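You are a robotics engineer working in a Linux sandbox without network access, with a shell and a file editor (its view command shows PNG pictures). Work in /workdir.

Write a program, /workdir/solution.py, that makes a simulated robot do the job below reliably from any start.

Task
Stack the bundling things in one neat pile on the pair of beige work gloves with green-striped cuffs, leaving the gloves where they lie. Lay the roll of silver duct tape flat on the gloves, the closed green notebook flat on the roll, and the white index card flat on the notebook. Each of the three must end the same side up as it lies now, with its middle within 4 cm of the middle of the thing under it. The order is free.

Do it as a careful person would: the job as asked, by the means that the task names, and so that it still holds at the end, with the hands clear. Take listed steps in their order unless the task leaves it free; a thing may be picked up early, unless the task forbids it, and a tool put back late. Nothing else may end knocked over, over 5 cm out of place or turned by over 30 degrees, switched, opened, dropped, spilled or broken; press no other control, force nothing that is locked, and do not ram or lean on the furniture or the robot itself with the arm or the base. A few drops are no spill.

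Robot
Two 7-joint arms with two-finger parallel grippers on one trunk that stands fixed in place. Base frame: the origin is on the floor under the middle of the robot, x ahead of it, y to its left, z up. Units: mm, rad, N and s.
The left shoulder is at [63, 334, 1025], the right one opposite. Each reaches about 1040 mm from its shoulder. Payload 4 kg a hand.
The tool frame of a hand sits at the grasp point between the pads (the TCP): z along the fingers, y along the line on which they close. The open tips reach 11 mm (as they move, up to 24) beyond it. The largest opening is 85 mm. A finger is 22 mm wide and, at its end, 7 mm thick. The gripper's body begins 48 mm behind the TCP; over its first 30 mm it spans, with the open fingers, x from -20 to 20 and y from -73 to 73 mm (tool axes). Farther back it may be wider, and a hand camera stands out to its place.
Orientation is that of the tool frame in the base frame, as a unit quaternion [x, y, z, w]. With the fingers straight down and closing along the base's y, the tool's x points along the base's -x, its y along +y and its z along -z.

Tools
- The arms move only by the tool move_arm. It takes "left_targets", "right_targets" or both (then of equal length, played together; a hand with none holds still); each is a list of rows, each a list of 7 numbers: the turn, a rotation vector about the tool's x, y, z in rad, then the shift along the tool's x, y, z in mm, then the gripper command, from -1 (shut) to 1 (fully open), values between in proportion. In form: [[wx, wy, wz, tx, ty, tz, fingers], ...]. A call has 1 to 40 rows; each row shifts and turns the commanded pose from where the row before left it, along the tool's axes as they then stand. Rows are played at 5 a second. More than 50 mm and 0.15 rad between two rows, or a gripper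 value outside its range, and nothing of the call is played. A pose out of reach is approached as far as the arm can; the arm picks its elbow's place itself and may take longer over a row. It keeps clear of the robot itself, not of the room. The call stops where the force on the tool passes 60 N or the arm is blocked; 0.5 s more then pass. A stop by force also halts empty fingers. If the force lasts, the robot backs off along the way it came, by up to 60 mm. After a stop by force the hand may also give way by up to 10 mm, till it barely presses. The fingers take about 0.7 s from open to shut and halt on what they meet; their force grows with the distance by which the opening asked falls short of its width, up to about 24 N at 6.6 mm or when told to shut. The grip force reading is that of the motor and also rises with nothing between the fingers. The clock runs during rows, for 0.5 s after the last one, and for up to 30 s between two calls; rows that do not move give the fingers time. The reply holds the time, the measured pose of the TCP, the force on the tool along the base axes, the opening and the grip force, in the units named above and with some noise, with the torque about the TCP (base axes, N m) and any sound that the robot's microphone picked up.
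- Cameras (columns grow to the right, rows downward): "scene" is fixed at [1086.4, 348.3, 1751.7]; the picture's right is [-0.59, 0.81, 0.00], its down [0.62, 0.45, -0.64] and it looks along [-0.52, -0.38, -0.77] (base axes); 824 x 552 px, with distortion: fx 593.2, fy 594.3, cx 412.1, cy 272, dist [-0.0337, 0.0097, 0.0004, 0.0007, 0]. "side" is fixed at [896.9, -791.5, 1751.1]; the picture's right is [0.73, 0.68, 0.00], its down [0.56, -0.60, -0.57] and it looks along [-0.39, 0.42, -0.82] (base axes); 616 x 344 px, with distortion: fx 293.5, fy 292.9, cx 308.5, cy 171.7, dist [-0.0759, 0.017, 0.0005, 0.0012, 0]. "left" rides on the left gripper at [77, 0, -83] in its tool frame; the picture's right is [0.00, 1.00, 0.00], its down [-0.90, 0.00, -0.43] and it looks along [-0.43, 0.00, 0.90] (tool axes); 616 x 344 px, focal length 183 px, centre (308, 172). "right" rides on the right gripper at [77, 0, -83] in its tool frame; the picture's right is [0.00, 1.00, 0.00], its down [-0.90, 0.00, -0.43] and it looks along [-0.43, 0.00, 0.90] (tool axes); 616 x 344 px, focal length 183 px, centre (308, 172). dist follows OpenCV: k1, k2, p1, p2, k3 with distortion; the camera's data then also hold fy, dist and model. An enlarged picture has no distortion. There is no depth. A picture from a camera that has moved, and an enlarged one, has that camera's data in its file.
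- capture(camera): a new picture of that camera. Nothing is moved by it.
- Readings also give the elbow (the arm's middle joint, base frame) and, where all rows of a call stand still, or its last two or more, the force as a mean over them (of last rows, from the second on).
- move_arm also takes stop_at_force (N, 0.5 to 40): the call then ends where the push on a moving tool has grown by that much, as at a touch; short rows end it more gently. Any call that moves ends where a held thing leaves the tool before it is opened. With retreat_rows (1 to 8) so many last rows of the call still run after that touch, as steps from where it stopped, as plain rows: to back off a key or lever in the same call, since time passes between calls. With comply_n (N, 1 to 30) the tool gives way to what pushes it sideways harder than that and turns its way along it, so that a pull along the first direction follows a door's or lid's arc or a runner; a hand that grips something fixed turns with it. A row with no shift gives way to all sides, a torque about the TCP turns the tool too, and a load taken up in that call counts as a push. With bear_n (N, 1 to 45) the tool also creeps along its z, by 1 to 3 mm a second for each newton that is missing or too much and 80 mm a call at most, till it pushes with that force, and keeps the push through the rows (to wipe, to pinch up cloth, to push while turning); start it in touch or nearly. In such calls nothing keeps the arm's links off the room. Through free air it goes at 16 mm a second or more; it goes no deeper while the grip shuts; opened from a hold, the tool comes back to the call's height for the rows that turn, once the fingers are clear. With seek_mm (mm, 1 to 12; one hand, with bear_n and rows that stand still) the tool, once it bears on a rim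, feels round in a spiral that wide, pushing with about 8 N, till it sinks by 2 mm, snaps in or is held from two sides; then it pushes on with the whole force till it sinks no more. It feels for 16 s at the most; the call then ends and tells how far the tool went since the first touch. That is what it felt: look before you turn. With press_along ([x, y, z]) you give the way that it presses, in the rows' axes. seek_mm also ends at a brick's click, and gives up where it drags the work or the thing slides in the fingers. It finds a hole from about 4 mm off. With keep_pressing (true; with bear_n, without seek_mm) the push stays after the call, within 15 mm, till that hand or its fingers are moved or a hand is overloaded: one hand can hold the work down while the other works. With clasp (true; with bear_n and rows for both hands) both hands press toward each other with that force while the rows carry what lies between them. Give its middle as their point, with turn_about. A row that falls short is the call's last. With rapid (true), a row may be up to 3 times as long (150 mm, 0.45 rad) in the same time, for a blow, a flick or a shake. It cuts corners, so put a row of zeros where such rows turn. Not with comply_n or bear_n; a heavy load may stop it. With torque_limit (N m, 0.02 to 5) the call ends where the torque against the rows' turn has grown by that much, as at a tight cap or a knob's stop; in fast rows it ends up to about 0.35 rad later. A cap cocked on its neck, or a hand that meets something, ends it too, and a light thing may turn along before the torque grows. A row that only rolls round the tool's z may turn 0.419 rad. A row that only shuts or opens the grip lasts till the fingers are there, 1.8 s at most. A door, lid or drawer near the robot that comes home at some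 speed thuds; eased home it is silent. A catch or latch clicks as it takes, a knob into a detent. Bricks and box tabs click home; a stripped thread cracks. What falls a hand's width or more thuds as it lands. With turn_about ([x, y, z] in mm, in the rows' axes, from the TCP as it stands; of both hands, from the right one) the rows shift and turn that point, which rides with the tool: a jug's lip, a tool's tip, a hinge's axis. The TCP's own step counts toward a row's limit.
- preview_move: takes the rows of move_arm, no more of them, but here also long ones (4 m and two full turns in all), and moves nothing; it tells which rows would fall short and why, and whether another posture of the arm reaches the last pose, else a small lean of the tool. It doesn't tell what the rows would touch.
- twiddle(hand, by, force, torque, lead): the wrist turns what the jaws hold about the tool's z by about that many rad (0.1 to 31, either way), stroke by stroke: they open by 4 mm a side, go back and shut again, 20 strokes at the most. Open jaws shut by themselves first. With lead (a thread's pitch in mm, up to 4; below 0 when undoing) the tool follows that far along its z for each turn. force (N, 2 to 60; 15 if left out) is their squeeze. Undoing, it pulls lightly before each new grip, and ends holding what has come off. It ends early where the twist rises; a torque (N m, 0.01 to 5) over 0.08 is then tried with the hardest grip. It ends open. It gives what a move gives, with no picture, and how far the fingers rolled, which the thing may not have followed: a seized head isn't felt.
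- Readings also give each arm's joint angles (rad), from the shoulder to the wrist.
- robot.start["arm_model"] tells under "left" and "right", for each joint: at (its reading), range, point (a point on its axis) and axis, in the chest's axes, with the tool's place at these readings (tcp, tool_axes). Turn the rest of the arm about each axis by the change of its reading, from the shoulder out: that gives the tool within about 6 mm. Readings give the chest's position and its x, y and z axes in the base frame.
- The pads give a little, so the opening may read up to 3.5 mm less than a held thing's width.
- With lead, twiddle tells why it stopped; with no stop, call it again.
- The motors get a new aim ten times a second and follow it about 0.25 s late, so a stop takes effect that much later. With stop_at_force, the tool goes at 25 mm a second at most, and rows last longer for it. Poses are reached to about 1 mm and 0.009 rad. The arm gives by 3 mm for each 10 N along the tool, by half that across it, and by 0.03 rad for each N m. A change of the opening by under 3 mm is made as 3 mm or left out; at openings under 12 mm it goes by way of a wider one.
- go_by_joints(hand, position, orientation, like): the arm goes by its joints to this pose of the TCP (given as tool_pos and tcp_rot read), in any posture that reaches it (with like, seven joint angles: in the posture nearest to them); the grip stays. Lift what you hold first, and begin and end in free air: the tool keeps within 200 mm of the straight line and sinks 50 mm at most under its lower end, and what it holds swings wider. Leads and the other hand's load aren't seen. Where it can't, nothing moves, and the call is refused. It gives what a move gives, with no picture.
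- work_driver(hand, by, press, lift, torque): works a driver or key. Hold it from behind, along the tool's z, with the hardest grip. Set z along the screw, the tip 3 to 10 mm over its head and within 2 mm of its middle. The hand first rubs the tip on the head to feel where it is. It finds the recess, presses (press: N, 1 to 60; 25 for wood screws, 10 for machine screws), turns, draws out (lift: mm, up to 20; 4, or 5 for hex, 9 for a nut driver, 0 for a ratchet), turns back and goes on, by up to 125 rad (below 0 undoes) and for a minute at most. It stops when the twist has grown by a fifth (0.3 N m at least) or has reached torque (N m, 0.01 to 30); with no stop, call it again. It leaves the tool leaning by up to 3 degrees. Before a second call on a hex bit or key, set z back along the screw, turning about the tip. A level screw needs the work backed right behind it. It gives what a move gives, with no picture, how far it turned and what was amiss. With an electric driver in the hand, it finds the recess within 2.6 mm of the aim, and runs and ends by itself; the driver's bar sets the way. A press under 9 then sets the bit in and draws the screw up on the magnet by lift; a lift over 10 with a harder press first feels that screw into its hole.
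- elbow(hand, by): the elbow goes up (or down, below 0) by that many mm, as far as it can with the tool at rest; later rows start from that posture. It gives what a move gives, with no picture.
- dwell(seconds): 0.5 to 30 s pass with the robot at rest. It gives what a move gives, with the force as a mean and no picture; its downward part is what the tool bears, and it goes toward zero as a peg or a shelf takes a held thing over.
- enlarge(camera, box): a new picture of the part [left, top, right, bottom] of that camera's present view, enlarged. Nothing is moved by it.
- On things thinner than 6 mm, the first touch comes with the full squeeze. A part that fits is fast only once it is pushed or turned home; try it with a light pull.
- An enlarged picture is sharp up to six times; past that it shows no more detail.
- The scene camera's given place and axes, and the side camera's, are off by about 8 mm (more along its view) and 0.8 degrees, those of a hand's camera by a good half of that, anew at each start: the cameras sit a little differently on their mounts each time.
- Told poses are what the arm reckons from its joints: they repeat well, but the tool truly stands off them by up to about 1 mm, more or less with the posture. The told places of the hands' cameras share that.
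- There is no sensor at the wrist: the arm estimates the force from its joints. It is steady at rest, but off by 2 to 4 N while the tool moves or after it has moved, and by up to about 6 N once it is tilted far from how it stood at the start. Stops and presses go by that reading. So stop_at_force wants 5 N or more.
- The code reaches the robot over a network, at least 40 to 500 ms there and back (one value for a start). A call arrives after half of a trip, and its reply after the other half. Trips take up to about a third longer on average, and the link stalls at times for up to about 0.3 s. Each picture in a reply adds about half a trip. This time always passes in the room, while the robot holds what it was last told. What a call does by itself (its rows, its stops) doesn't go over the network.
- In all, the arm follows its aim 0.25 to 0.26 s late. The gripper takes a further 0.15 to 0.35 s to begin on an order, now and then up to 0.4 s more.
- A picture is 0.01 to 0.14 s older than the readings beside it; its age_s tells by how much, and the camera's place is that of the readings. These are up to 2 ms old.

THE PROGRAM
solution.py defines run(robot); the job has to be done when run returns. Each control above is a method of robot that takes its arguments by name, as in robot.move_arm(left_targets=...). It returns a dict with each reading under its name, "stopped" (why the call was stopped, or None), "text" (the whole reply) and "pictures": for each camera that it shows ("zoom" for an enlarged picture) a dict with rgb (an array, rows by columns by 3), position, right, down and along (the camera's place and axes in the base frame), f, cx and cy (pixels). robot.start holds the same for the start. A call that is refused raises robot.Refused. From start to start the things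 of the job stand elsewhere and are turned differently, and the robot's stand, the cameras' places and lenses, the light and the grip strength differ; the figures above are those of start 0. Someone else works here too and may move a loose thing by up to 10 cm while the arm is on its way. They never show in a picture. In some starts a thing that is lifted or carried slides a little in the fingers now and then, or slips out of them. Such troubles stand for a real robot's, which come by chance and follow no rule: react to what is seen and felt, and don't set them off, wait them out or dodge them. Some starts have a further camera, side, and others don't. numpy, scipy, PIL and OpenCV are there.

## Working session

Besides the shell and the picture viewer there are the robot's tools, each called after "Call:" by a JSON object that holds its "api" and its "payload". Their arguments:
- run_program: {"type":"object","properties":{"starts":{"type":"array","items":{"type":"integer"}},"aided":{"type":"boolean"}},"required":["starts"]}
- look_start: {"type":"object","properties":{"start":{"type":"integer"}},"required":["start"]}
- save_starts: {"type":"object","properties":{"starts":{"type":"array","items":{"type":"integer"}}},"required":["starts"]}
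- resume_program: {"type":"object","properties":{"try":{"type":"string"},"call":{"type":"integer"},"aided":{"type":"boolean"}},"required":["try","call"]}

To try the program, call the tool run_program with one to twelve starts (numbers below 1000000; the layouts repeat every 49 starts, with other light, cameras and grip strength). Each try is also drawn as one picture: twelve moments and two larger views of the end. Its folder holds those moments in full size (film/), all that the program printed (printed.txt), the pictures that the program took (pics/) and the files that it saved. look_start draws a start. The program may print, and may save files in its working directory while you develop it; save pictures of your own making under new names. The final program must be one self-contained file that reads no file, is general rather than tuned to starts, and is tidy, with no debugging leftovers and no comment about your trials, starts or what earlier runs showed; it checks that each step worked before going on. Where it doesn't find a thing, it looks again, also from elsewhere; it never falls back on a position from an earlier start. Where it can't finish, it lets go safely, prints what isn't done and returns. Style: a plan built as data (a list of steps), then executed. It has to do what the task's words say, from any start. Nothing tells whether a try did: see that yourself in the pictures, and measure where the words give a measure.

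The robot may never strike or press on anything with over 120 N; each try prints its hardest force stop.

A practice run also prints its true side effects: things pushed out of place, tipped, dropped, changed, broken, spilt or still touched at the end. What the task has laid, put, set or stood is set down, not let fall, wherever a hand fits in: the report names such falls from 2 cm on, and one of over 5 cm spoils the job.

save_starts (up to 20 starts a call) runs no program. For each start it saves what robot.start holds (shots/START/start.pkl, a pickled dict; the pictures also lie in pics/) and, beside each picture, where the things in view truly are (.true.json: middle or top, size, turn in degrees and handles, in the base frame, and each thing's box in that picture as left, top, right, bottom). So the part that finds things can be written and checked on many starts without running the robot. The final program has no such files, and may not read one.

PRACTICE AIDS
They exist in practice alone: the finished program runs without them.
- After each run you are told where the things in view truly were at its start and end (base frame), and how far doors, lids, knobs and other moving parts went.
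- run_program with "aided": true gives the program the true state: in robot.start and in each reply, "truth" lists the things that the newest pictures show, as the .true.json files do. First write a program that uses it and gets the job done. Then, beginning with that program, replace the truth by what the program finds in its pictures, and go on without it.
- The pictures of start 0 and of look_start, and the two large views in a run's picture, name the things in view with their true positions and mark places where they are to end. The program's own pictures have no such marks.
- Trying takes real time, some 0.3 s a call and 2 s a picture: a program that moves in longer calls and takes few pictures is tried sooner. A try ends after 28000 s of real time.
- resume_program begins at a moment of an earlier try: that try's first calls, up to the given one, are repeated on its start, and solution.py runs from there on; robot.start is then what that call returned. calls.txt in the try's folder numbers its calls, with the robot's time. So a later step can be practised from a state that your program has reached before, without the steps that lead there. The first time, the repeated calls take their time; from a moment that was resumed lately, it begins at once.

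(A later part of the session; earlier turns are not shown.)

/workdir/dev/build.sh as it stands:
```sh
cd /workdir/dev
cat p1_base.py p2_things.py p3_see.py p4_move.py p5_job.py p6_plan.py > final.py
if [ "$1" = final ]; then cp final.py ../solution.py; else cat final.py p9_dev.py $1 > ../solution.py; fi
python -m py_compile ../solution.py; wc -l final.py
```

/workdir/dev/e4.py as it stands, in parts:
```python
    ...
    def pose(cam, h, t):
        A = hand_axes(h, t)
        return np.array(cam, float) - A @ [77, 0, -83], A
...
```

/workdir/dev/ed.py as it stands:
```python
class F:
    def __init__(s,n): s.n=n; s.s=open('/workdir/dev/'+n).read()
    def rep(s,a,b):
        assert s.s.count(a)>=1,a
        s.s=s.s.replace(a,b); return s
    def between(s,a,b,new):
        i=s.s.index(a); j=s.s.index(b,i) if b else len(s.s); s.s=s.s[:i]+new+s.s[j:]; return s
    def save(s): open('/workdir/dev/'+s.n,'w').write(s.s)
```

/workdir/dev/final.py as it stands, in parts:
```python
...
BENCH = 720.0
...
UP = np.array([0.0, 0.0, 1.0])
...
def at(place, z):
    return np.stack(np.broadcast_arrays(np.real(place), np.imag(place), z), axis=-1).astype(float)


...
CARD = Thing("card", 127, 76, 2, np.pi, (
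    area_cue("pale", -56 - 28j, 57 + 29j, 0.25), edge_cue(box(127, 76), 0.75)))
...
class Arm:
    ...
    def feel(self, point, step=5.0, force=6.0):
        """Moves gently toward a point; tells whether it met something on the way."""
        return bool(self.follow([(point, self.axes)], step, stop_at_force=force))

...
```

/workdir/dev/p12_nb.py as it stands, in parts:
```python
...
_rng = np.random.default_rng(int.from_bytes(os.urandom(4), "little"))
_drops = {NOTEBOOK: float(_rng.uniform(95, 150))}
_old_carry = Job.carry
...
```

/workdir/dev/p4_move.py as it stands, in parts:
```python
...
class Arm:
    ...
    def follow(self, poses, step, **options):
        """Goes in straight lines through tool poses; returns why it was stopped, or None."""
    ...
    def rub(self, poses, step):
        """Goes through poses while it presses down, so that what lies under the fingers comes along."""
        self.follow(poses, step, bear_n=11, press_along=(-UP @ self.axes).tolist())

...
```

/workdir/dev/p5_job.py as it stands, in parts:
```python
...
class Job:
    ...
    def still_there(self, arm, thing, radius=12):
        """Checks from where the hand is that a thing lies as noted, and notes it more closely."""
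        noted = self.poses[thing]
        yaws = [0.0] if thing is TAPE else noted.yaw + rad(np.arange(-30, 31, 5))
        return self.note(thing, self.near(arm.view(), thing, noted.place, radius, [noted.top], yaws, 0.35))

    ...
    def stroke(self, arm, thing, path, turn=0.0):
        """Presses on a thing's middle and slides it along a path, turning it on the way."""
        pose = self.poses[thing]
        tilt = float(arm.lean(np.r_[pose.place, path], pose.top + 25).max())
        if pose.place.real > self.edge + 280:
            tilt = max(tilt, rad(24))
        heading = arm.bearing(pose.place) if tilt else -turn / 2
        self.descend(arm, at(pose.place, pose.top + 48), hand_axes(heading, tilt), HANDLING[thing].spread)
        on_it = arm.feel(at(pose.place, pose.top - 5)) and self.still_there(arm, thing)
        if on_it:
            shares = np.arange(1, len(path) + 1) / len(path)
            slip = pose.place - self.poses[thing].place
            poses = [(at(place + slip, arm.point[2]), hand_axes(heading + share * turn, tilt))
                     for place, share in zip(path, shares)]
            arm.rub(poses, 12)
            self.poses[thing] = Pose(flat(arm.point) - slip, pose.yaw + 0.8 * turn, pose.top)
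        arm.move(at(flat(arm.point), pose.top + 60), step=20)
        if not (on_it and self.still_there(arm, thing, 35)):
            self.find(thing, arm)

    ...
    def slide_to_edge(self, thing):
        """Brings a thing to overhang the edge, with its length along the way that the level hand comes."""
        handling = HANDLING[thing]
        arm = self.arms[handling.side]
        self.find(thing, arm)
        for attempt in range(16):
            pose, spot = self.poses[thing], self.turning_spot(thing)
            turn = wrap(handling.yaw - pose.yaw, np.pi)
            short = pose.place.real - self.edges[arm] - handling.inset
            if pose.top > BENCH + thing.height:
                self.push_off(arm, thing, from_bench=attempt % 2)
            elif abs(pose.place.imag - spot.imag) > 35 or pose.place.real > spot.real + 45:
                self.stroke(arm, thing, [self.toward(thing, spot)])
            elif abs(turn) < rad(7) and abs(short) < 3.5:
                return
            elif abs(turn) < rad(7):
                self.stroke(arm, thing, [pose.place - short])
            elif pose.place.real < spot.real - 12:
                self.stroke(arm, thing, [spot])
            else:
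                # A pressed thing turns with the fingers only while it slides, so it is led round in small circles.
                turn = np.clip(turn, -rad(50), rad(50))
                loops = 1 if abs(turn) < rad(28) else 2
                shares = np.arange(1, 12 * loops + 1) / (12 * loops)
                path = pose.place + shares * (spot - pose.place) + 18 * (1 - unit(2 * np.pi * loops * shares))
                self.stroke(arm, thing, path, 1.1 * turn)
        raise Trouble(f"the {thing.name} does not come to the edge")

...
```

Call:
{"api": "run_program", "payload": {"starts": [0,14,27,23], "aided": true}}

```text
start 0: the program ran to its end; ended at 500 s after 263 calls; force stops 0; side effects: none; picture: runs/025_start0/film.png
truly, at the start (base frame, mm): duct tape middle [861.0, -438.0, 744.0], turned -102.0 degrees; work gloves middle [734.0, -116.0, 733.0], turned 3.0 degrees; notebook middle [606.0, -400.0, 726.0], turned 54.0 degrees; bundle card middle [539.0, 359.0, 721.0], turned 169.0 degrees
truly, at the end (base frame, mm): duct tape middle [735.0, -119.0, 770.0], turned -74.0 degrees; work gloves middle [734.0, -116.0, 733.0], turned 3.0 degrees; notebook middle [737.0, -121.0, 801.0], turned 141.0 degrees; bundle card middle [728.0, -111.0, 808.0], turned 141.0 degrees
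truly, parts that move: red carton top front flap turns from 90 (shut) to 0 (open) degrees: -52.1 at the start, -52.1 to -52.1 on the way, -52.1 at the end; green-marked carton top front flap turns from 90 (shut) to 0 (open) degrees: -1 at the start, -1 to -1 on the way, -1 at the end; red carton top right flap turns from 90 (shut) to 0 (open) degrees: 50.2 at the start, 50.2 to 50.2 on the way, 50.2 at the end; red carton tape length turns from 0 (shut) to 165 (open) degrees: -0.1 at the start, -0.1 to -0.1 on the way, -0.1 at the end; red carton top left flap turns from 90 (shut) to 0 (open) degrees: 27 at the start, 27 to 27 on the way, 27 at the end; small carton top front flap turns from 90 (shut) to 0 (open) degrees: 48 at the start, 48 to 48 on the way, 48 at the end; plain carton top front flap turns from 90 (shut) to 0 (open) degrees: 2 at the start, 2 to 2 on the way, 2 at the end; small carton top left flap turns from 90 (shut) to 0 (open) degrees: -12 at the start, -12 to -12 on the way, -12 at the end
TEST DROP notebook from gloves 108
Trouble in 'lay the notebook on the tape': test drop
Done: the tape, the notebook and the card lie on the gloves.

start 14: the program ran to its end; ended at 431 s after 234 calls; force stops 0; side effects: notebook was let fall 3 cm into its place; picture: runs/025_start14/film.png
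truly, at the start (base frame, mm): duct tape middle [920.0, -154.0, 744.0], turned -55.0 degrees; work gloves middle [729.0, -71.0, 733.0], turned -90.0 degrees; notebook middle [786.0, -486.0, 726.0], turned -6.0 degrees; bundle card middle [775.0, 371.0, 721.0], turned -158.0 degrees
truly, at the end (base frame, mm): duct tape middle [726.0, -66.0, 770.0], turned -45.0 degrees; work gloves middle [729.0, -71.0, 733.0], turned -90.0 degrees; notebook middle [671.0, -199.0, 767.0], turned -39.0 degrees; bundle card middle [564.0, 369.0, 721.0], turned 157.0 degrees
truly, parts that move: red carton top front flap turns from 90 (shut) to 0 (open) degrees: -52.1 at the start, -52.1 to -52.1 on the way, -52.1 at the end; green-marked carton top front flap turns from 90 (shut) to 0 (open) degrees: -1 at the start, -1 to -1 on the way, -1 at the end; red carton tape length turns from 0 (shut) to 165 (open) degrees: -0.1 at the start, -0.1 to -0.1 on the way, -0.1 at the end; small carton top front flap turns from 90 (shut) to 0 (open) degrees: 48 at the start, 48 to 48 on the way, 48 at the end; plain carton top front flap turns from 90 (shut) to 0 (open) degrees: 2 at the start, 2 to 2 on the way, 2 at the end; foil-lined carton top front flap turns from 90 (shut) to 0 (open) degrees: -35 at the start, -35 to -35 on the way, -35 at the end; red carton top right flap turns from 90 (shut) to 0 (open) degrees: 50.2 at the start, 50.2 to 50.2 on the way, 50.2 at the end; red carton bottom front flap turns from 90 (shut) to 0 (open) degrees: 89.9 at the start, 89.9 to 89.9 on the way, 89.9 at the end
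TEST DROP notebook from gloves 102
Trouble in 'lay the notebook on the tape': test drop
Trouble in 'slide the notebook over the edge': the right hand did not get there: out of reach
Trouble in 'slide the notebook over the edge': the right hand did not get there: out of reach
Trouble in 'slide the notebook over the edge': the right hand did not get there: out of reach
Trouble in 'slide the notebook over the edge': the right hand did not get there: out of reach
Trouble in 'slide the notebook over the edge': the right hand did not get there: out of reach
Trouble in 'slide the notebook over the edge': the right hand did not get there: out of reach
Trouble in 'slide the notebook over the edge': the right hand did not get there: out of reach
Trouble in 'slide the notebook over the edge': the right hand did not get there: out of reach
Not done: slide the notebook over the edge; look at the tape; pick up the notebook; lay the notebook on the tape; centre the notebook; find the card; slide the card over the edge; look at the notebook; pick up the card; lay the card on the notebook; centre the card; bring the hands clear and check the pile

start 27: the program ran to its end; ended at 713 s after 308 calls; force stops 0; side effects: none; picture: runs/025_start27/film.png
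truly, at the start (base frame, mm): duct tape middle [935.0, -69.0, 744.0], turned 172.0 degrees; work gloves middle [801.0, 98.0, 733.0], turned -6.0 degrees; notebook middle [645.0, -296.0, 726.0], turned -140.0 degrees; bundle card middle [829.0, 526.0, 721.0], turned -137.0 degrees
truly, at the end (base frame, mm): duct tape middle [802.0, 98.0, 770.0], turned -175.0 degrees; work gloves middle [801.0, 98.0, 733.0], turned -6.0 degrees; notebook middle [738.0, -42.0, 765.0], turned -44.0 degrees; bundle card middle [565.0, 507.0, 721.0], turned 157.0 degrees
truly, parts that move: red carton top front flap turns from 90 (shut) to 0 (open) degrees: -52.1 at the start, -52.1 to -52.1 on the way, -52.1 at the end; green-marked carton top front flap turns from 90 (shut) to 0 (open) degrees: -1 at the start, -1 to -1 on the way, -1 at the end; foil-lined carton top front flap turns from 90 (shut) to 0 (open) degrees: -35 at the start, -35 to -35 on the way, -35 at the end; red carton tape length turns from 0 (shut) to 165 (open) degrees: -0.1 at the start, -0.1 to -0.1 on the way, -0.1 at the end; small carton top front flap turns from 90 (shut) to 0 (open) degrees: 48 at the start, 48 to 48 on the way, 48 at the end; plain carton top front flap turns from 90 (shut) to 0 (open) degrees: 2 at the start, 2 to 2 on the way, 2 at the end; red carton top right flap turns from 90 (shut) to 0 (open) degrees: 50.2 at the start, 50.2 to 50.2 on the way, 50.2 at the end; red carton bottom front flap turns from 90 (shut) to 0 (open) degrees: 89.9 at the start, 89.9 to 89.9 on the way, 89.9 at the end
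TEST DROP notebook from gloves 122
Trouble in 'lay the notebook on the tape': test drop
Trouble in 'slide the notebook over the edge': the right hand did not get there: out of reach
Trouble in 'slide the notebook over the edge': the right hand did not get there: out of reach
Trouble in 'slide the notebook over the edge': the right hand did not get there: out of reach
Trouble in 'slide the notebook over the edge': the right hand did not get there: out of reach
Trouble in 'slide the notebook over the edge': the right hand did not get there: out of reach
Trouble in 'slide the notebook over the edge': the right hand did not get there: out of reach
Trouble in 'slide the notebook over the edge': the right hand did not get there: out of reach
Trouble in 'slide the notebook over the edge': the right hand did not get there: out of reach
Not done: slide the notebook over the edge; look at the tape; pick up the notebook; lay the notebook on the tape; centre the notebook; find the card; slide the card over the edge; look at the notebook; pick up the card; lay the card on the notebook; centre the card; bring the hands clear and check the pile

start 23: the program ran to its end; ended at 424 s after 209 calls; force stops 0; side effects: none; picture: runs/025_start23/film.png
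truly, at the start (base frame, mm): duct tape middle [793.0, -450.0, 744.0], turned 174.0 degrees; work gloves middle [772.0, 12.0, 733.0], turned -48.0 degrees; notebook middle [567.0, -569.0, 726.0], turned -137.0 degrees; bundle card middle [632.0, 254.0, 721.0], turned 146.0 degrees; ball of twine middle [890.0, -580.0, 755.0], turned -90.0 degrees; marker pen middle [810.0, -740.0, 729.0], turned -102.0 degrees
truly, at the end (base frame, mm): duct tape middle [779.0, 9.0, 770.0], turned -151.0 degrees; work gloves middle [772.0, 12.0, 733.0], turned -48.0 degrees; notebook middle [728.0, -112.0, 770.0], turned -41.0 degrees; bundle card middle [514.0, 318.0, 721.0], turned 157.0 degrees
truly, parts that move: red carton top front flap turns from 90 (shut) to 0 (open) degrees: -52.1 at the start, -52.1 to -52.1 on the way, -52.1 at the end; green-marked carton top front flap turns from 90 (shut) to 0 (open) degrees: -1 at the start, -1 to -1 on the way, -1 at the end; foil-lined carton top front flap turns from 90 (shut) to 0 (open) degrees: -35 at the start, -35 to -35 on the way, -35 at the end; red carton top right flap turns from 90 (shut) to 0 (open) degrees: 50.2 at the start, 50.2 to 50.2 on the way, 50.2 at the end; green-marked carton tape length turns from 0 (shut) to 165 (open) degrees: -90.2 at the start, -90.2 to -90.2 on the way, -90.2 at the end; red carton tape length turns from 0 (shut) to 165 (open) degrees: -0.1 at the start, -0.1 to -0.1 on the way, -0.1 at the end; red carton top left flap turns from 90 (shut) to 0 (open) degrees: 27 at the start, 27 to 27 on the way, 27 at the end; small carton top front flap turns from 90 (shut) to 0 (open) degrees: 48 at the start, 48 to 48 on the way, 48 at the end
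TEST DROP notebook from gloves 100
Trouble in 'lay the notebook on the tape': test drop
Trouble in 'slide the notebook over the edge': the right hand did not get there: out of reach
Trouble in 'slide the notebook over the edge': the right hand did not get there: out of reach
Trouble in 'slide the notebook over the edge': the right hand did not get there: out of reach
Trouble in 'slide the notebook over the edge': the right hand did not get there: out of reach
Trouble in 'slide the notebook over the edge': the right hand did not get there: out of reach
Trouble in 'slide the notebook over the edge': the right hand did not get there: out of reach
Trouble in 'slide the notebook over the edge': the right hand did not get there: out of reach
Trouble in 'slide the notebook over the edge': the right hand did not get there: out of reach
Not done: slide the notebook over the edge; look at the tape; pick up the notebook; lay the notebook on the tape; centre the notebook; find the card; slide the card over the edge; look at the notebook; pick up the card; lay the card on the notebook; centre the card; bring the hands clear and check the pile
```

```bash
cd /workdir/runs; for d in 025_start14 025_start27 025_start23 025_start0; do echo $d; grep -E -A22 "RECOVER test drop" $d/log.txt | grep -E "^SEE|push_off" | cut -c1-200 | head -4; done; cd ../dev; python - <<'E'
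from ed import F
f=F('p5_job.py')
f.rep("if pose.top > BENCH + thing.height:\n                self.push_off","if pose.top > BENCH + thing.height and thing is CARD:\n                self.push_off")
f.rep("on_it = arm.feel(at(pose.place, pose.top - 5)) and self.still_there(arm, thing)","on_it = arm.feel(at(pose.place, pose.top - 15)) and (pose.leans or self.still_there(arm, thing))")
f.rep("if not (on_it and self.still_there(arm, thing, 35)):","if pose.leans or not (on_it and self.still_there(arm, thing, 35)):")
f.save()
E
sed -i 's/uniform(95, 150)/uniform(100, 125)/' p12_nb.py; cat >> p12_nb.py <<'E'

_old_ex = execute
def execute(plan, job):
    _old_ex([s for s in plan if "card" not in s.name and "check the pile" not in s.name], job, 2)
E
sh build.sh p12_nb.py
```

```text
025_start14
SEE#168 notebook find (672,-201) 51d top=776 fit=0.86 e=(-2,-0,0) z=720-814 t=23 LEAN 
SEE#170 notebook find<slide_to_edge (671,-202) 50d top=776 fit=0.85 e=(-3,-1,-1) z=720-814 t=23 LEAN 
#171 296s r move<descend<push_off<slide_to_edge p=[ 738.5 -152.3  894.4] z=[ -9.8  24.6 -96.4] F=[ 0.1 -0.4 -0.8] o=12.0 elb=1124 q=[ 0.1  1.3 -0.6  0.   0.3  1.8  1.6] 
#172 296s r move<descend<push_off<slide_to_edge p=[ 739.3 -151.6  891.8] z=[ -9.6  24.7 -96.4] F=[-0.3 -1.2 -1.1] o=12.0 elb=1127 q=[ 0.1  1.3 -0.6  0.1  0.3  1.8  1.6] 
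025_start27
SEE#193 notebook find (739,-46) 45d top=773 fit=0.79 e=(-2,-3,-1) z=720-811 t=22 LEAN 
SEE#195 notebook find<slide_to_edge (738,-46) 45d top=773 fit=0.79 e=(-2,-3,-1) z=720-811 t=22 LEAN 
#196 410s r move<descend<push_off<slide_to_edge p=[714.3  66.3 850.6] z=[ 36.3  13.2 -92.2] F=[ 1.2 -1.7 -1.8] o=11.5 elb=1241 q=[ 0.4  1.  -0.4  0.9  0.5  0.9 -0.5] 
#197 411s r feel<push_off<slide_to_edge p=[714.6  66.5 845.1] z=[ 36.3  13.2 -92.2] F=[0.1 0.1 0.7] o=11.5 elb=1239 q=[ 0.4  1.  -0.4  0.9  0.5  0.9 -0.5] STOP stopped in row 4 (right hand): the force
025_start23
SEE#142 notebook find (729,-114) 49d top=775 fit=0.74 e=(-1,-0,0) z=720-820 t=25 LEAN 
SEE#144 notebook find<slide_to_edge (728,-116) 48d top=774 fit=0.75 e=(-3,-2,-1) z=720-820 t=25 LEAN 
#145 288s r move<descend<push_off<slide_to_edge p=[715.4 -83.6 944.6] z=[-14.2  43.2 -89. ] F=[ 0.9 -2.4 -1. ] o=11.9 elb=1142 q=[ 0.1  1.3 -0.7  0.   0.2  1.8  1.4] 
#146 289s r move<descend<push_off<slide_to_edge p=[714.6 -82.7 942.2] z=[-14.6  43.4 -88.9] F=[ 1.8 -0.2 -1.2] o=11.9 elb=1144 q=[ 0.1  1.3 -0.7  0.1  0.2  1.8  1.4] 
025_start0
SEE#133 notebook find (661,-232) 48d top=775 fit=0.74 e=(-2,-0,0) z=720-817 t=24 LEAN 
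SEE#135 notebook find<slide_to_edge (660,-234) 47d top=773 fit=0.72 e=(-2,-3,-1) z=720-817 t=24 LEAN 
#136 250s r move<descend<push_off<slide_to_edge p=[ 648.1 -107.7  849.2] z=[ 17.1  -3.9 -98.5] F=[-0.1  2.  -1.5] o=11.9 elb=1305 q=[ 0.3  0.8 -0.2  1.2  0.3  0.9 -0.8] 
#137 256s r feel<push_off<slide_to_edge p=[ 647.7 -108.1  779.4] z=[ 17.3  -3.9 -98.4] F=[-0.1  1.   1.7] o=11.9 elb=1274 q=[ 0.3  0.9 -0.2  1.3  0.4  0.8 -0.8] STOP stopped in row 27 (right hand): th
1064 final.py
```

Call:
{"api": "run_program", "payload": {"starts": [14,27,23], "aided": true}}

```text
start 14: the program ran to its end; ended at 400 s after 220 calls; force stops 0; side effects: none; picture: runs/026_start14/film.png
truly, at the start (base frame, mm): duct tape middle [920.0, -154.0, 744.0], turned -55.0 degrees; work gloves middle [729.0, -71.0, 733.0], turned -90.0 degrees; notebook middle [786.0, -486.0, 726.0], turned -6.0 degrees; bundle card middle [775.0, 371.0, 721.0], turned -158.0 degrees
truly, at the end (base frame, mm): duct tape middle [726.0, -66.0, 770.0], turned -38.0 degrees; work gloves middle [729.0, -70.0, 733.0], turned -90.0 degrees; notebook middle [726.0, -65.0, 801.0], turned -40.0 degrees; bundle card middle [775.0, 371.0, 721.0], turned -158.0 degrees; plain carton top front flap middle [1050.0, -64.0, 945.0], turned to 2.0 degrees (shut 90.0, open 0.0)
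truly, parts that move: red carton top front flap turns from 90 (shut) to 0 (open) degrees: -52.1 at the start, -52.1 to -52.1 on the way, -52.1 at the end; green-marked carton top front flap turns from 90 (shut) to 0 (open) degrees: -1 at the start, -1 to -1 on the way, -1 at the end; red carton tape length turns from 0 (shut) to 165 (open) degrees: -0.1 at the start, -0.1 to -0.1 on the way, -0.1 at the end; small carton top front flap turns from 90 (shut) to 0 (open) degrees: 48 at the start, 48 to 48 on the way, 48 at the end; plain carton top front flap turns from 90 (shut) to 0 (open) degrees: 2 at the start, 2 to 2 on the way, 2 at the end; foil-lined carton top front flap turns from 90 (shut) to 0 (open) degrees: -35 at the start, -35 to -35 on the way, -35 at the end; small carton top left flap turns from 90 (shut) to 0 (open) degrees: -12 at the start, -12 to -12 on the way, -12 at the end; plain carton top right flap turns from 90 (shut) to 0 (open) degrees: 1.1 at the start, 1.1 to 1.1 on the way, 1.1 at the end
TEST DROP notebook from gloves 112
Trouble in 'lay the notebook on the tape': test drop
Done: the tape, the notebook and the card lie on the gloves.

start 27: the program ran to its end; ended at 936 s after 413 calls; force stops 0; side effects: none; picture: runs/026_start27/film.png
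truly, at the start (base frame, mm): duct tape middle [935.0, -69.0, 744.0], turned 172.0 degrees; work gloves middle [801.0, 98.0, 733.0], turned -6.0 degrees; notebook middle [645.0, -296.0, 726.0], turned -140.0 degrees; bundle card middle [829.0, 526.0, 721.0], turned -137.0 degrees
truly, at the end (base frame, mm): duct tape middle [800.0, 103.0, 770.0], turned -172.0 degrees; work gloves middle [798.0, 98.0, 733.0], turned -6.0 degrees; notebook middle [714.0, -72.0, 741.0], turned -30.0 degrees; bundle card middle [829.0, 526.0, 721.0], turned -137.0 degrees
truly, parts that move: red carton top front flap turns from 90 (shut) to 0 (open) degrees: -52.1 at the start, -52.1 to -52.1 on the way, -52.1 at the end; green-marked carton top front flap turns from 90 (shut) to 0 (open) degrees: -1 at the start, -1 to -1 on the way, -1 at the end; foil-lined carton top front flap turns from 90 (shut) to 0 (open) degrees: -35 at the start, -35 to -35 on the way, -35 at the end; red carton tape length turns from 0 (shut) to 165 (open) degrees: -0.1 at the start, -0.1 to -0.1 on the way, -0.1 at the end; small carton top front flap turns from 90 (shut) to 0 (open) degrees: 48 at the start, 48 to 48 on the way, 48 at the end; plain carton top front flap turns from 90 (shut) to 0 (open) degrees: 2 at the start, 2 to 2 on the way, 2 at the end; small carton top left flap turns from 90 (shut) to 0 (open) degrees: -12 at the start, -12 to -12 on the way, -12 at the end; plain carton top right flap turns from 90 (shut) to 0 (open) degrees: 1.1 at the start, 1.1 to 1.1 on the way, 1.1 at the end
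TEST DROP notebook from gloves 98
Trouble in 'lay the notebook on the tape': test drop
Trouble in 'slide the notebook over the edge': the notebook does not come to the edge
Trouble in 'slide the notebook over the edge': the notebook does not come to the edge
Not done: slide the notebook over the edge; look at the tape; pick up the notebook; lay the notebook on the tape; centre the notebook; look at the notebook

start 23: the program ran to its end; ended at 401 s after 190 calls; force stops 0; side effects: none; picture: runs/026_start23/film.png
truly, at the start (base frame, mm): duct tape middle [793.0, -450.0, 744.0], turned 174.0 degrees; work gloves middle [772.0, 12.0, 733.0], turned -48.0 degrees; notebook middle [567.0, -569.0, 726.0], turned -137.0 degrees; bundle card middle [632.0, 254.0, 721.0], turned 146.0 degrees; ball of twine middle [890.0, -580.0, 755.0], turned -90.0 degrees; marker pen middle [810.0, -740.0, 729.0], turned -102.0 degrees
truly, at the end (base frame, mm): duct tape middle [778.0, 10.0, 770.0], turned -150.0 degrees; work gloves middle [772.0, 12.0, 733.0], turned -48.0 degrees; notebook middle [776.0, 12.0, 801.0], turned -40.0 degrees; bundle card middle [632.0, 254.0, 721.0], turned 146.0 degrees; plain carton top front flap middle [1000.0, -64.0, 945.0], turned to 2.0 degrees (shut 90.0, open 0.0); foil-lined carton top front flap middle [984.0, 95.0, 906.0], turned to -35.0 degrees (shut 90.0, open 0.0); plain carton middle [999.0, -63.0, 817.0], turned -106.0 degrees
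truly, parts that move: red carton top front flap turns from 90 (shut) to 0 (open) degrees: -52.1 at the start, -52.1 to -52.1 on the way, -52.1 at the end; green-marked carton top front flap turns from 90 (shut) to 0 (open) degrees: -1 at the start, -1 to -1 on the way, -1 at the end; foil-lined carton top front flap turns from 90 (shut) to 0 (open) degrees: -35 at the start, -35 to -35 on the way, -35 at the end; red carton top right flap turns from 90 (shut) to 0 (open) degrees: 50.2 at the start, 50.2 to 50.2 on the way, 50.2 at the end; green-marked carton tape length turns from 0 (shut) to 165 (open) degrees: -90.2 at the start, -90.2 to -90.2 on the way, -90.2 at the end; red carton tape length turns from 0 (shut) to 165 (open) degrees: -0.1 at the start, -0.1 to -0.1 on the way, -0.1 at the end; red carton top left flap turns from 90 (shut) to 0 (open) degrees: 27 at the start, 27 to 27 on the way, 27 at the end; small carton top front flap turns from 90 (shut) to 0 (open) degrees: 48 at the start, 48 to 48 on the way, 48 at the end
TEST DROP notebook from gloves 109
Trouble in 'lay the notebook on the tape': test drop
Done: the tape, the notebook and the card lie on the gloves.
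```

```bash
cd /workdir/runs; for d in 026_start14 026_start23 026_start27; do echo $d; grep -E -A75 "RECOVER test drop" $d/log.txt | grep -E "^SEE|rub|feel" | sed -e 's/ elb=.*q=\[[^]]*\]//' | cut -c1-140 | head -$([ $d = 026_start27 ] && echo 30 || echo 9); done
```

```text
026_start14
SEE#136 notebook find (675,-203) 50d top=776 fit=0.85 e=(-2,-0,0) z=720-815 t=23 LEAN 
SEE#138 notebook find<slide_to_edge (675,-204) 50d top=776 fit=0.85 e=(-3,-1,0) z=720-815 t=23 LEAN 
#140 258s r feel<stroke<slide_to_edge p=[ 675.1 -204.6  802.6] z=[  -0.4   -0.2 -100. ] F=[ 0.1 -1.1  0.3] o=85.2 STOP stopped in row 7 (rig
#141 262s r rub<stroke<slide_to_edge p=[ 640.5 -339.2  752.4] z=[   0.6    0.6 -100. ] F=[0.9 0.4 1.4] o=85.2 
SEE#145 notebook find<stroke<slide_to_e (668,-236) 54d top=759 fit=0.80 e=(-0,1,0) z=720-770 t=10  
#147 273s r feel<stroke<slide_to_edge p=[ 668.  -236.4  770.4] z=[  -0.2    0.2 -100. ] F=[-0.6 -1.8  1.7] o=85.2 STOP stopped in row 10 (ri
SEE#148 notebook still_there<stroke<sli (670,-233) 53d top=759 fit=0.71 e=(1,4,-1) z=720-770 t=10  
#149 277s r rub<stroke<slide_to_edge p=[ 631.3 -373.4  748.9] z=[   0.2    0.8 -100. ] F=[1.5 1.5 6.1] o=85.6 
SEE#151 notebook still_there<stroke<sli (606,-349) 57d top=759 fit=0.27 e=(-56,-91,2) z=720-766 t=9  REJECT
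026_start23
SEE#115 notebook find (724,-133) 46d top=774 fit=0.81 e=(-3,-2,0) z=720-813 t=23 LEAN 
SEE#117 notebook find<slide_to_edge (724,-133) 46d top=775 fit=0.83 e=(-2,-2,0) z=720-813 t=23 LEAN 
#119 262s r feel<stroke<slide_to_edge p=[ 723.3 -133.9  800.9] z=[  -0.8    0.2 -100. ] F=[-1.1 -2.3  2.3] o=85.3 STOP stopped in row 7 (rig
#120 266s r rub<stroke<slide_to_edge p=[ 648.8 -250.6  749.7] z=[   0.4   -0.8 -100. ] F=[-0.2 -1.4 -0.3] o=85.3 
SEE#124 notebook find<stroke<slide_to_e (720,-151) 54d top=759 fit=0.79 e=(-1,-1,1) z=720-763 t=8  
#126 279s r feel<stroke<slide_to_edge p=[ 720.5 -150.7  764.6] z=[   0.4    0.2 -100. ] F=[-0.6 -2.9  1.7] o=85.3 STOP stopped in row 11 (ri
SEE#127 notebook still_there<stroke<sli (718,-149) 52d top=759 fit=0.65 e=(-3,1,-1) z=720-763 t=8  
#128 282s r rub<stroke<slide_to_edge p=[ 642.4 -268.4  743.7] z=[   0.     0.4 -100. ] F=[-0.8 -0.5  1.1] o=85.3 
SEE#130 notebook still_there<stroke<sli (654,-246) 55d top=759 fit=0.22 e=(-47,-68,1) z=720-733 t=0  REJECT
026_start27
SEE#147 notebook find (740,-28) 49d top=774 fit=0.76 e=(-1,-1,0) z=720-814 t=23 LEAN 
SEE#149 notebook find<slide_to_edge (741,-27) 48d top=774 fit=0.73 e=(-1,-1,-1) z=720-814 t=23 LEAN 
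#151 352s r feel<stroke<slide_to_edge p=[738.6 -27.8 794.4] z=[ 12.2   5.7 -99.1] F=[-1.2 -0.7  1.6] o=85.3 STOP stopped in row 8 (right han
#152 355s r rub<stroke<slide_to_edge p=[ 693.8 -159.1  749.1] z=[ 12.2   5.7 -99.1] F=[0.1 1.5 0.3] o=85.3 
SEE#156 notebook find<stroke<slide_to_e (741,-28) 49d top=773 fit=0.80 e=(-2,-1,0) z=720-814 t=23 LEAN 
#158 369s r feel<stroke<slide_to_edge p=[741.7 -29.3 795. ] z=[ 12.7   5.4 -99. ] F=[-2.4 -3.   3.8] o=85.3 STOP stopped in row 8 (right han
#159 372s r rub<stroke<slide_to_edge p=[ 692.5 -159.5  751. ] z=[ 13.    5.2 -99. ] F=[ 0.9 -1.1 -2.1] o=85.3 
SEE#163 notebook find<stroke<slide_to_e (740,-28) 49d top=774 fit=0.80 e=(-2,-2,0) z=720-814 t=23 LEAN 
#165 386s r feel<stroke<slide_to_edge p=[740.9 -28.9 795.1] z=[ 12.7   5.5 -99. ] F=[-1.  -0.6  3.7] o=85.3 STOP stopped in row 8 (right han
#166 389s r rub<stroke<slide_to_edge p=[ 693.1 -159.4  750.9] z=[ 12.7   5.5 -99. ] F=[ 0.7 -0.2  1. ] o=85.3 
SEE#170 notebook find<stroke<slide_to_e (740,-28) 49d top=774 fit=0.78 e=(-2,-2,0) z=720-814 t=23 LEAN 
#172 402s r feel<stroke<slide_to_edge p=[739.8 -27.7 795. ] z=[ 13.1   5.7 -99. ] F=[ 0.9 -0.3  3. ] o=85.3 STOP stopped in row 8 (right han
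#173 406s r rub<stroke<slide_to_edge p=[ 694.2 -160.   747.9] z=[ 12.4   5.9 -99.1] F=[0.7 0.3 0.3] o=85.3 
SEE#177 notebook find<stroke<slide_to_e (740,-29) 49d top=775 fit=0.76 e=(-2,-3,0) z=720-814 t=23 LEAN 
#179 419s r feel<stroke<slide_to_edge p=[740.1 -30.6 794.3] z=[ 12.9   5.4 -99. ] F=[-3.3 -0.4  2.2] o=85.3 STOP stopped in row 8 (right han
#180 422s r rub<stroke<slide_to_edge p=[ 693.  -160.2  747.2] z=[ 13.2   5.2 -99. ] F=[ 0.9 -0.1  0. ] o=85.3 
SEE#184 notebook find<stroke<slide_to_e (741,-29) 49d top=775 fit=0.76 e=(-1,-2,-1) z=720-813 t=23 LEAN 
#186 436s r feel<stroke<slide_to_edge p=[741.5 -29.7 795. ] z=[ 12.6   5.9 -99. ] F=[ 0.4 -1.7  2.9] o=85.3 STOP stopped in row 8 (right han
#187 439s r rub<stroke<slide_to_edge p=[ 694.  -161.4  749.4] z=[ 12.6   6.  -99. ] F=[0.  0.  2.8] o=85.3 
SEE#191 notebook find<stroke<slide_to_e (740,-29) 49d top=775 fit=0.77 e=(-2,-2,-1) z=720-813 t=23 LEAN 
#193 453s r feel<stroke<slide_to_edge p=[739.9 -30.6 794.3] z=[ 13.2   5.9 -98.9] F=[-1.3 -1.1  1.8] o=85.3 STOP stopped in row 8 (right han
#194 456s r rub<stroke<slide_to_edge p=[ 691.8 -160.1  747.8] z=[ 12.4   5.7 -99.1] F=[-0.1  0.7  0.2] o=85.3 
SEE#198 notebook find<stroke<slide_to_e (740,-30) 49d top=775 fit=0.77 e=(-2,-3,-1) z=720-813 t=23 LEAN 
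#200 470s r feel<stroke<slide_to_edge p=[738.7 -30.4 793.9] z=[ 12.2   5.7 -99.1] F=[ 0.2 -1.   0.8] o=85.3 STOP stopped in row 8 (right han
#201 474s r rub<stroke<slide_to_edge p=[ 691.5 -161.6  748.4] z=[ 12.4   5.7 -99.1] F=[-0.6  0.  -0.8] o=85.3 
SEE#205 notebook find<stroke<slide_to_e (739,-31) 49d top=774 fit=0.77 e=(-3,-3,-1) z=720-813 t=23 LEAN 
#207 487s r feel<stroke<slide_to_edge p=[739.  -31.9 793.3] z=[ 12.3   5.7 -99.1] F=[-0.9 -2.9  1.2] o=85.3 STOP stopped in row 8 (right han
#208 491s r rub<stroke<slide_to_edge p=[ 691.9 -161.7  744.5] z=[ 12.3   5.7 -99.1] F=[ 2.3  1.3 -0.2] o=85.3 
SEE#212 notebook find<stroke<slide_to_e (740,-30) 49d top=775 fit=0.77 e=(-2,-3,-1) z=720-813 t=23 LEAN 
#214 505s r feel<stroke<slide_to_edge p=[740.9 -30.4 794.5] z=[ 12.5   5.5 -99.1] F=[ 1.2 -2.4  1.8] o=85.3 STOP stopped in row 8 (right han
```

```bash
cd /workdir/dev; python - <<'E'
from ed import F
F('p4_move.py').rep('''        """Goes through poses while it presses down, so that what lies under the fingers comes along."""
        self.follow(poses, step, bear_n=11, press_along=(-UP @ self.axes).tolist())''','''        """Builds up a downward push and goes through poses with it, so that what lies under the fingers comes along."""
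        self.follow([(self.point, self.axes)] * 4 + poses, step, bear_n=11, press_along=(-UP @ self.axes).tolist())''').save()
F('p5_job.py').rep("arm.rub(poses, 12)","arm.rub(poses, 12 if pose.top == BENCH + thing.height else 5)").save()
E
sh build.sh p12_nb.py
```

```text
1064 final.py
```

Call:
{"api": "run_program", "payload": {"starts": [14,27,0], "aided": true}}

```text
start 14: the program ran to its end; ended at 392 s after 196 calls; force stops 0; side effects: none; picture: runs/027_start14/film.png
truly, at the start (base frame, mm): duct tape middle [920.0, -154.0, 744.0], turned -55.0 degrees; work gloves middle [729.0, -71.0, 733.0], turned -90.0 degrees; notebook middle [786.0, -486.0, 726.0], turned -6.0 degrees; bundle card middle [775.0, 371.0, 721.0], turned -158.0 degrees
truly, at the end (base frame, mm): duct tape middle [725.0, -67.0, 770.0], turned -39.0 degrees; work gloves middle [729.0, -70.0, 733.0], turned -90.0 degrees; notebook middle [723.0, -66.0, 801.0], turned -40.0 degrees; bundle card middle [775.0, 371.0, 721.0], turned -158.0 degrees; plain carton top front flap middle [1050.0, -64.0, 945.0], turned to 2.0 degrees (shut 90.0, open 0.0)
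truly, parts that move: red carton top front flap turns from 90 (shut) to 0 (open) degrees: -52.1 at the start, -52.1 to -52.1 on the way, -52.1 at the end; green-marked carton top front flap turns from 90 (shut) to 0 (open) degrees: -1 at the start, -1 to -1 on the way, -1 at the end; red carton tape length turns from 0 (shut) to 165 (open) degrees: -0.1 at the start, -0.1 to -0.1 on the way, -0.1 at the end; small carton top front flap turns from 90 (shut) to 0 (open) degrees: 48 at the start, 48 to 48 on the way, 48 at the end; plain carton top front flap turns from 90 (shut) to 0 (open) degrees: 2 at the start, 2 to 2 on the way, 2 at the end; small carton top left flap turns from 90 (shut) to 0 (open) degrees: -12 at the start, -12 to -12 on the way, -12 at the end; plain carton top right flap turns from 90 (shut) to 0 (open) degrees: 1.1 at the start, 1.1 to 1.1 on the way, 1.1 at the end; foil-lined carton top front flap turns from 90 (shut) to 0 (open) degrees: -35 at the start, -35 to -35 on the way, -35 at the end
TEST DROP notebook from gloves 115
Trouble in 'lay the notebook on the tape': test drop
Done: the tape, the notebook and the card lie on the gloves.

start 27: the program ran to its end; ended at 811 s after 337 calls; force stops 0; side effects: none; picture: runs/027_start27/film.png
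truly, at the start (base frame, mm): duct tape middle [935.0, -69.0, 744.0], turned 172.0 degrees; work gloves middle [801.0, 98.0, 733.0], turned -6.0 degrees; notebook middle [645.0, -296.0, 726.0], turned -140.0 degrees; bundle card middle [829.0, 526.0, 721.0], turned -137.0 degrees
truly, at the end (base frame, mm): duct tape middle [799.0, 100.0, 770.0], turned -168.0 degrees; work gloves middle [801.0, 98.0, 733.0], turned -6.0 degrees; notebook middle [798.0, 103.0, 801.0], turned -40.0 degrees; bundle card middle [829.0, 526.0, 721.0], turned -137.0 degrees; plain carton top front flap middle [1050.0, -14.0, 945.0], turned to 2.0 degrees (shut 90.0, open 0.0)
truly, parts that move: red carton top front flap turns from 90 (shut) to 0 (open) degrees: -52.1 at the start, -52.1 to -52.1 on the way, -52.1 at the end; green-marked carton top front flap turns from 90 (shut) to 0 (open) degrees: -1 at the start, -1 to -1 on the way, -1 at the end; foil-lined carton top front flap turns from 90 (shut) to 0 (open) degrees: -35 at the start, -35 to -35 on the way, -35 at the end; red carton tape length turns from 0 (shut) to 165 (open) degrees: -0.1 at the start, -0.1 to -0.1 on the way, -0.1 at the end; small carton top front flap turns from 90 (shut) to 0 (open) degrees: 48 at the start, 48 to 48 on the way, 48 at the end; plain carton top front flap turns from 90 (shut) to 0 (open) degrees: 2 at the start, 2 to 2 on the way, 2 at the end; small carton top left flap turns from 90 (shut) to 0 (open) degrees: -12 at the start, -12 to -12 on the way, -12 at the end; plain carton top right flap turns from 90 (shut) to 0 (open) degrees: 1.1 at the start, 1.1 to 1.1 on the way, 1.1 at the end
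TEST DROP notebook from gloves 118
Trouble in 'lay the notebook on the tape': test drop
Trouble in 'slide the notebook over the edge': the notebook does not come to the edge
Done: the tape, the notebook and the card lie on the gloves.

start 0: the program ran to its end; ended at 342 s after 167 calls; force stops 0; side effects: none; picture: runs/027_start0/film.png
truly, at the start (base frame, mm): duct tape middle [861.0, -438.0, 744.0], turned -102.0 degrees; work gloves middle [734.0, -116.0, 733.0], turned 3.0 degrees; notebook middle [606.0, -400.0, 726.0], turned 54.0 degrees; bundle card middle [539.0, 359.0, 721.0], turned 169.0 degrees
truly, at the end (base frame, mm): duct tape middle [735.0, -118.0, 770.0], turned -74.0 degrees; work gloves middle [734.0, -116.0, 733.0], turned 3.0 degrees; notebook middle [739.0, -121.0, 801.0], turned 140.0 degrees; bundle card middle [539.0, 359.0, 721.0], turned 169.0 degrees; plain carton top front flap middle [1000.0, -114.0, 945.0], turned to 2.0 degrees (shut 90.0, open 0.0); foil-lined carton top front flap middle [984.0, 45.0, 906.0], turned to -35.0 degrees (shut 90.0, open 0.0); plain carton middle [999.0, -114.0, 817.0], turned -106.0 degrees; plain carton top right flap middle [1082.0, -214.0, 948.0], turned to 1.1 degrees (shut 90.0, open 0.0)
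truly, parts that move: red carton top front flap turns from 90 (shut) to 0 (open) degrees: -52.1 at the start, -52.1 to -52.1 on the way, -52.1 at the end; green-marked carton top front flap turns from 90 (shut) to 0 (open) degrees: -1 at the start, -1 to -1 on the way, -1 at the end; red carton top right flap turns from 90 (shut) to 0 (open) degrees: 50.2 at the start, 50.2 to 50.2 on the way, 50.2 at the end; red carton tape length turns from 0 (shut) to 165 (open) degrees: -0.1 at the start, -0.1 to -0.1 on the way, -0.1 at the end; red carton top left flap turns from 90 (shut) to 0 (open) degrees: 27 at the start, 27 to 27 on the way, 27 at the end; small carton top front flap turns from 90 (shut) to 0 (open) degrees: 48 at the start, 48 to 48 on the way, 48 at the end; plain carton top front flap turns from 90 (shut) to 0 (open) degrees: 2 at the start, 2 to 2 on the way, 2 at the end; small carton top left flap turns from 90 (shut) to 0 (open) degrees: -12 at the start, -12 to -12 on the way, -12 at the end
TEST DROP notebook from gloves 118
Trouble in 'lay the notebook on the tape': test drop
Done: the tape, the notebook and the card lie on the gloves.
```

```bash
cd /workdir/runs; for d in 027_start14 027_start0 027_start27; do echo $d; grep -E -A175 "RECOVER test drop" $d/log.txt | grep -E "^SEE|rub" | sed -e 's/ elb=.*q=\[[^]]*\]//' | cut -c1-130 | head -$([ $d = 027_start27 ] && echo 44 || echo 8) | awk -v d=$d 'd!="027_start27" || NR<8 || NR%3==0'; done
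```

```text
027_start14
SEE#136 notebook find (669,-207) 48d top=775 fit=0.87 e=(-2,-0,0) z=720-813 t=23 LEAN 
SEE#138 notebook find<slide_to_edge (668,-209) 48d top=775 fit=0.88 e=(-4,-1,0) z=720-813 t=23 LEAN 
#141 274s r rub<stroke<slide_to_edge p=[ 637.5 -341.2  754.4] z=[   1.     2.2 -100. ] F=[ 0.7  3.5 10.7] o=85.6 
SEE#145 notebook find<stroke<slide_to_e (660,-277) 55d top=759 fit=0.74 e=(-1,2,-1) z=720-762 t=8  
SEE#148 notebook still_there<stroke<sli (658,-279) 55d top=759 fit=0.69 e=(-3,-0,-1) z=720-762 t=8  
#149 294s r rub<stroke<slide_to_edge p=[ 625.7 -407.6  743.2] z=[   0.6    0.8 -100. ] F=[ 2.8  1.1 10.1] o=86.0 
SEE#151 notebook still_there<stroke<sli (626,-398) 56d top=759 fit=0.63 e=(-10,-12,1) z=720-733 t=0  
SEE#157 notebook find<stroke<slide_to_e (635,-387) 55d top=733 fit=0.93 e=(-1,-1,0) z=720-733 t=0  
027_start0
SEE#113 notebook find (661,-243) 42d top=772 fit=0.75 e=(-1,-2,-1) z=720-814 t=23 LEAN 
SEE#115 notebook find<slide_to_edge (661,-242) 43d top=774 fit=0.75 e=(-2,-2,0) z=720-814 t=23 LEAN 
#118 242s r rub<stroke<slide_to_edge p=[ 619.7 -372.1  743.7] z=[   0.6    0.2 -100. ] F=[0.4 3.8 5.2] o=85.5 
SEE#122 notebook find<stroke<slide_to_e (645,-329) 48d top=733 fit=0.89 e=(0,1,0) z=720-733 t=0  
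SEE#125 notebook still_there<stroke<sli (646,-330) 48d top=733 fit=0.70 e=(1,-0,0) z=720-733 t=0  
#126 257s r rub<stroke<slide_to_edge p=[ 569.7 -377.7  743.6] z=[   1.     0.2 -100. ] F=[ 4.3  2.1 12. ] o=85.5 
SEE#128 notebook still_there<stroke<sli (568,-379) 48d top=733 fit=0.94 e=(0,-0,0) z=720-733 t=0  
SEE#131 notebook still_there<stroke<sli (568,-380) 48d top=733 fit=1.00 e=(0,-1,0) z=720-733 t=0  
027_start27
SEE#150 notebook find (735,-41) 45d top=774 fit=0.79 e=(-2,-1,-1) z=720-812 t=22 LEAN 
SEE#152 notebook find<slide_to_edge (734,-41) 45d top=773 fit=0.74 e=(-2,-2,-1) z=720-812 t=22 LEAN 
#155 380s r rub<stroke<slide_to_edge p=[ 688.6 -169.8  746.5] z=[ 10.    5.9 -99.3] F=[0.4 2.9 8. ] o=85.7 
SEE#159 notebook find<stroke<slide_to_e (733,-75) 51d top=759 fit=0.75 e=(1,-2,0) z=720-762 t=6  
SEE#162 notebook still_there<stroke<sli (727,-72) 49d top=759 fit=0.76 e=(-5,1,-2) z=720-762 t=6  
#163 404s r rub<stroke<slide_to_edge p=[ 690.4 -202.   743.9] z=[  6.2   3.8 -99.7] F=[3.  5.  8.8] o=85.7 
SEE#165 notebook still_there<stroke<sli (663,-168) 51d top=759 fit=0.20 e=(-68,-95,0) z=720-762 t=6  REJECT
SEE#171 notebook still_there<stroke<sli (725,-71) 48d top=759 fit=0.76 e=(-6,2,-3) z=720-762 t=6  
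SEE#177 notebook find<stroke<slide_to_e (734,-76) 52d top=759 fit=0.77 e=(1,-3,1) z=720-762 t=6  
SEE#183 notebook still_there<stroke<sli (656,-170) 46d top=759 fit=0.17 e=(-77,-97,-5) z=720-762 t=6  REJECT
#190 474s r rub<stroke<slide_to_edge p=[ 691.5 -207.2  743.2] z=[  5.9   3.5 -99.8] F=[ 1.6  4.7 10.5] o=85.7 
SEE#198 notebook still_there<stroke<sli (728,-71) 49d top=759 fit=0.75 e=(-5,2,-3) z=720-762 t=6  
SEE#204 notebook find<stroke<slide_to_e (734,-76) 52d top=759 fit=0.78 e=(1,-3,0) z=720-762 t=6  
SEE#210 notebook still_there<stroke<sli (670,-166) 51d top=759 fit=0.18 e=(-64,-93,-2) z=720-762 t=6  REJECT
#217 543s r rub<stroke<slide_to_edge p=[ 692.5 -204.   743.3] z=[  5.9   3.5 -99.8] F=[-0.7  4.8  7.4] o=85.7 
SEE#225 notebook still_there<stroke<sli (728,-70) 50d top=759 fit=0.73 e=(-5,3,-3) z=720-762 t=6  
SEE#231 notebook find<stroke<slide_to_e (735,-76) 54d top=759 fit=0.78 e=(1,-3,0) z=720-762 t=6  
SEE#237 notebook still_there<stroke<sli (665,-178) 53d top=759 fit=0.17 e=(-69,-105,-1) z=720-762 t=6  REJECT
#244 614s r rub<stroke<slide_to_edge p=[ 688.5 -205.3  743.6] z=[  5.5   3.4 -99.8] F=[1.6 2.  8.2] o=85.7 
```

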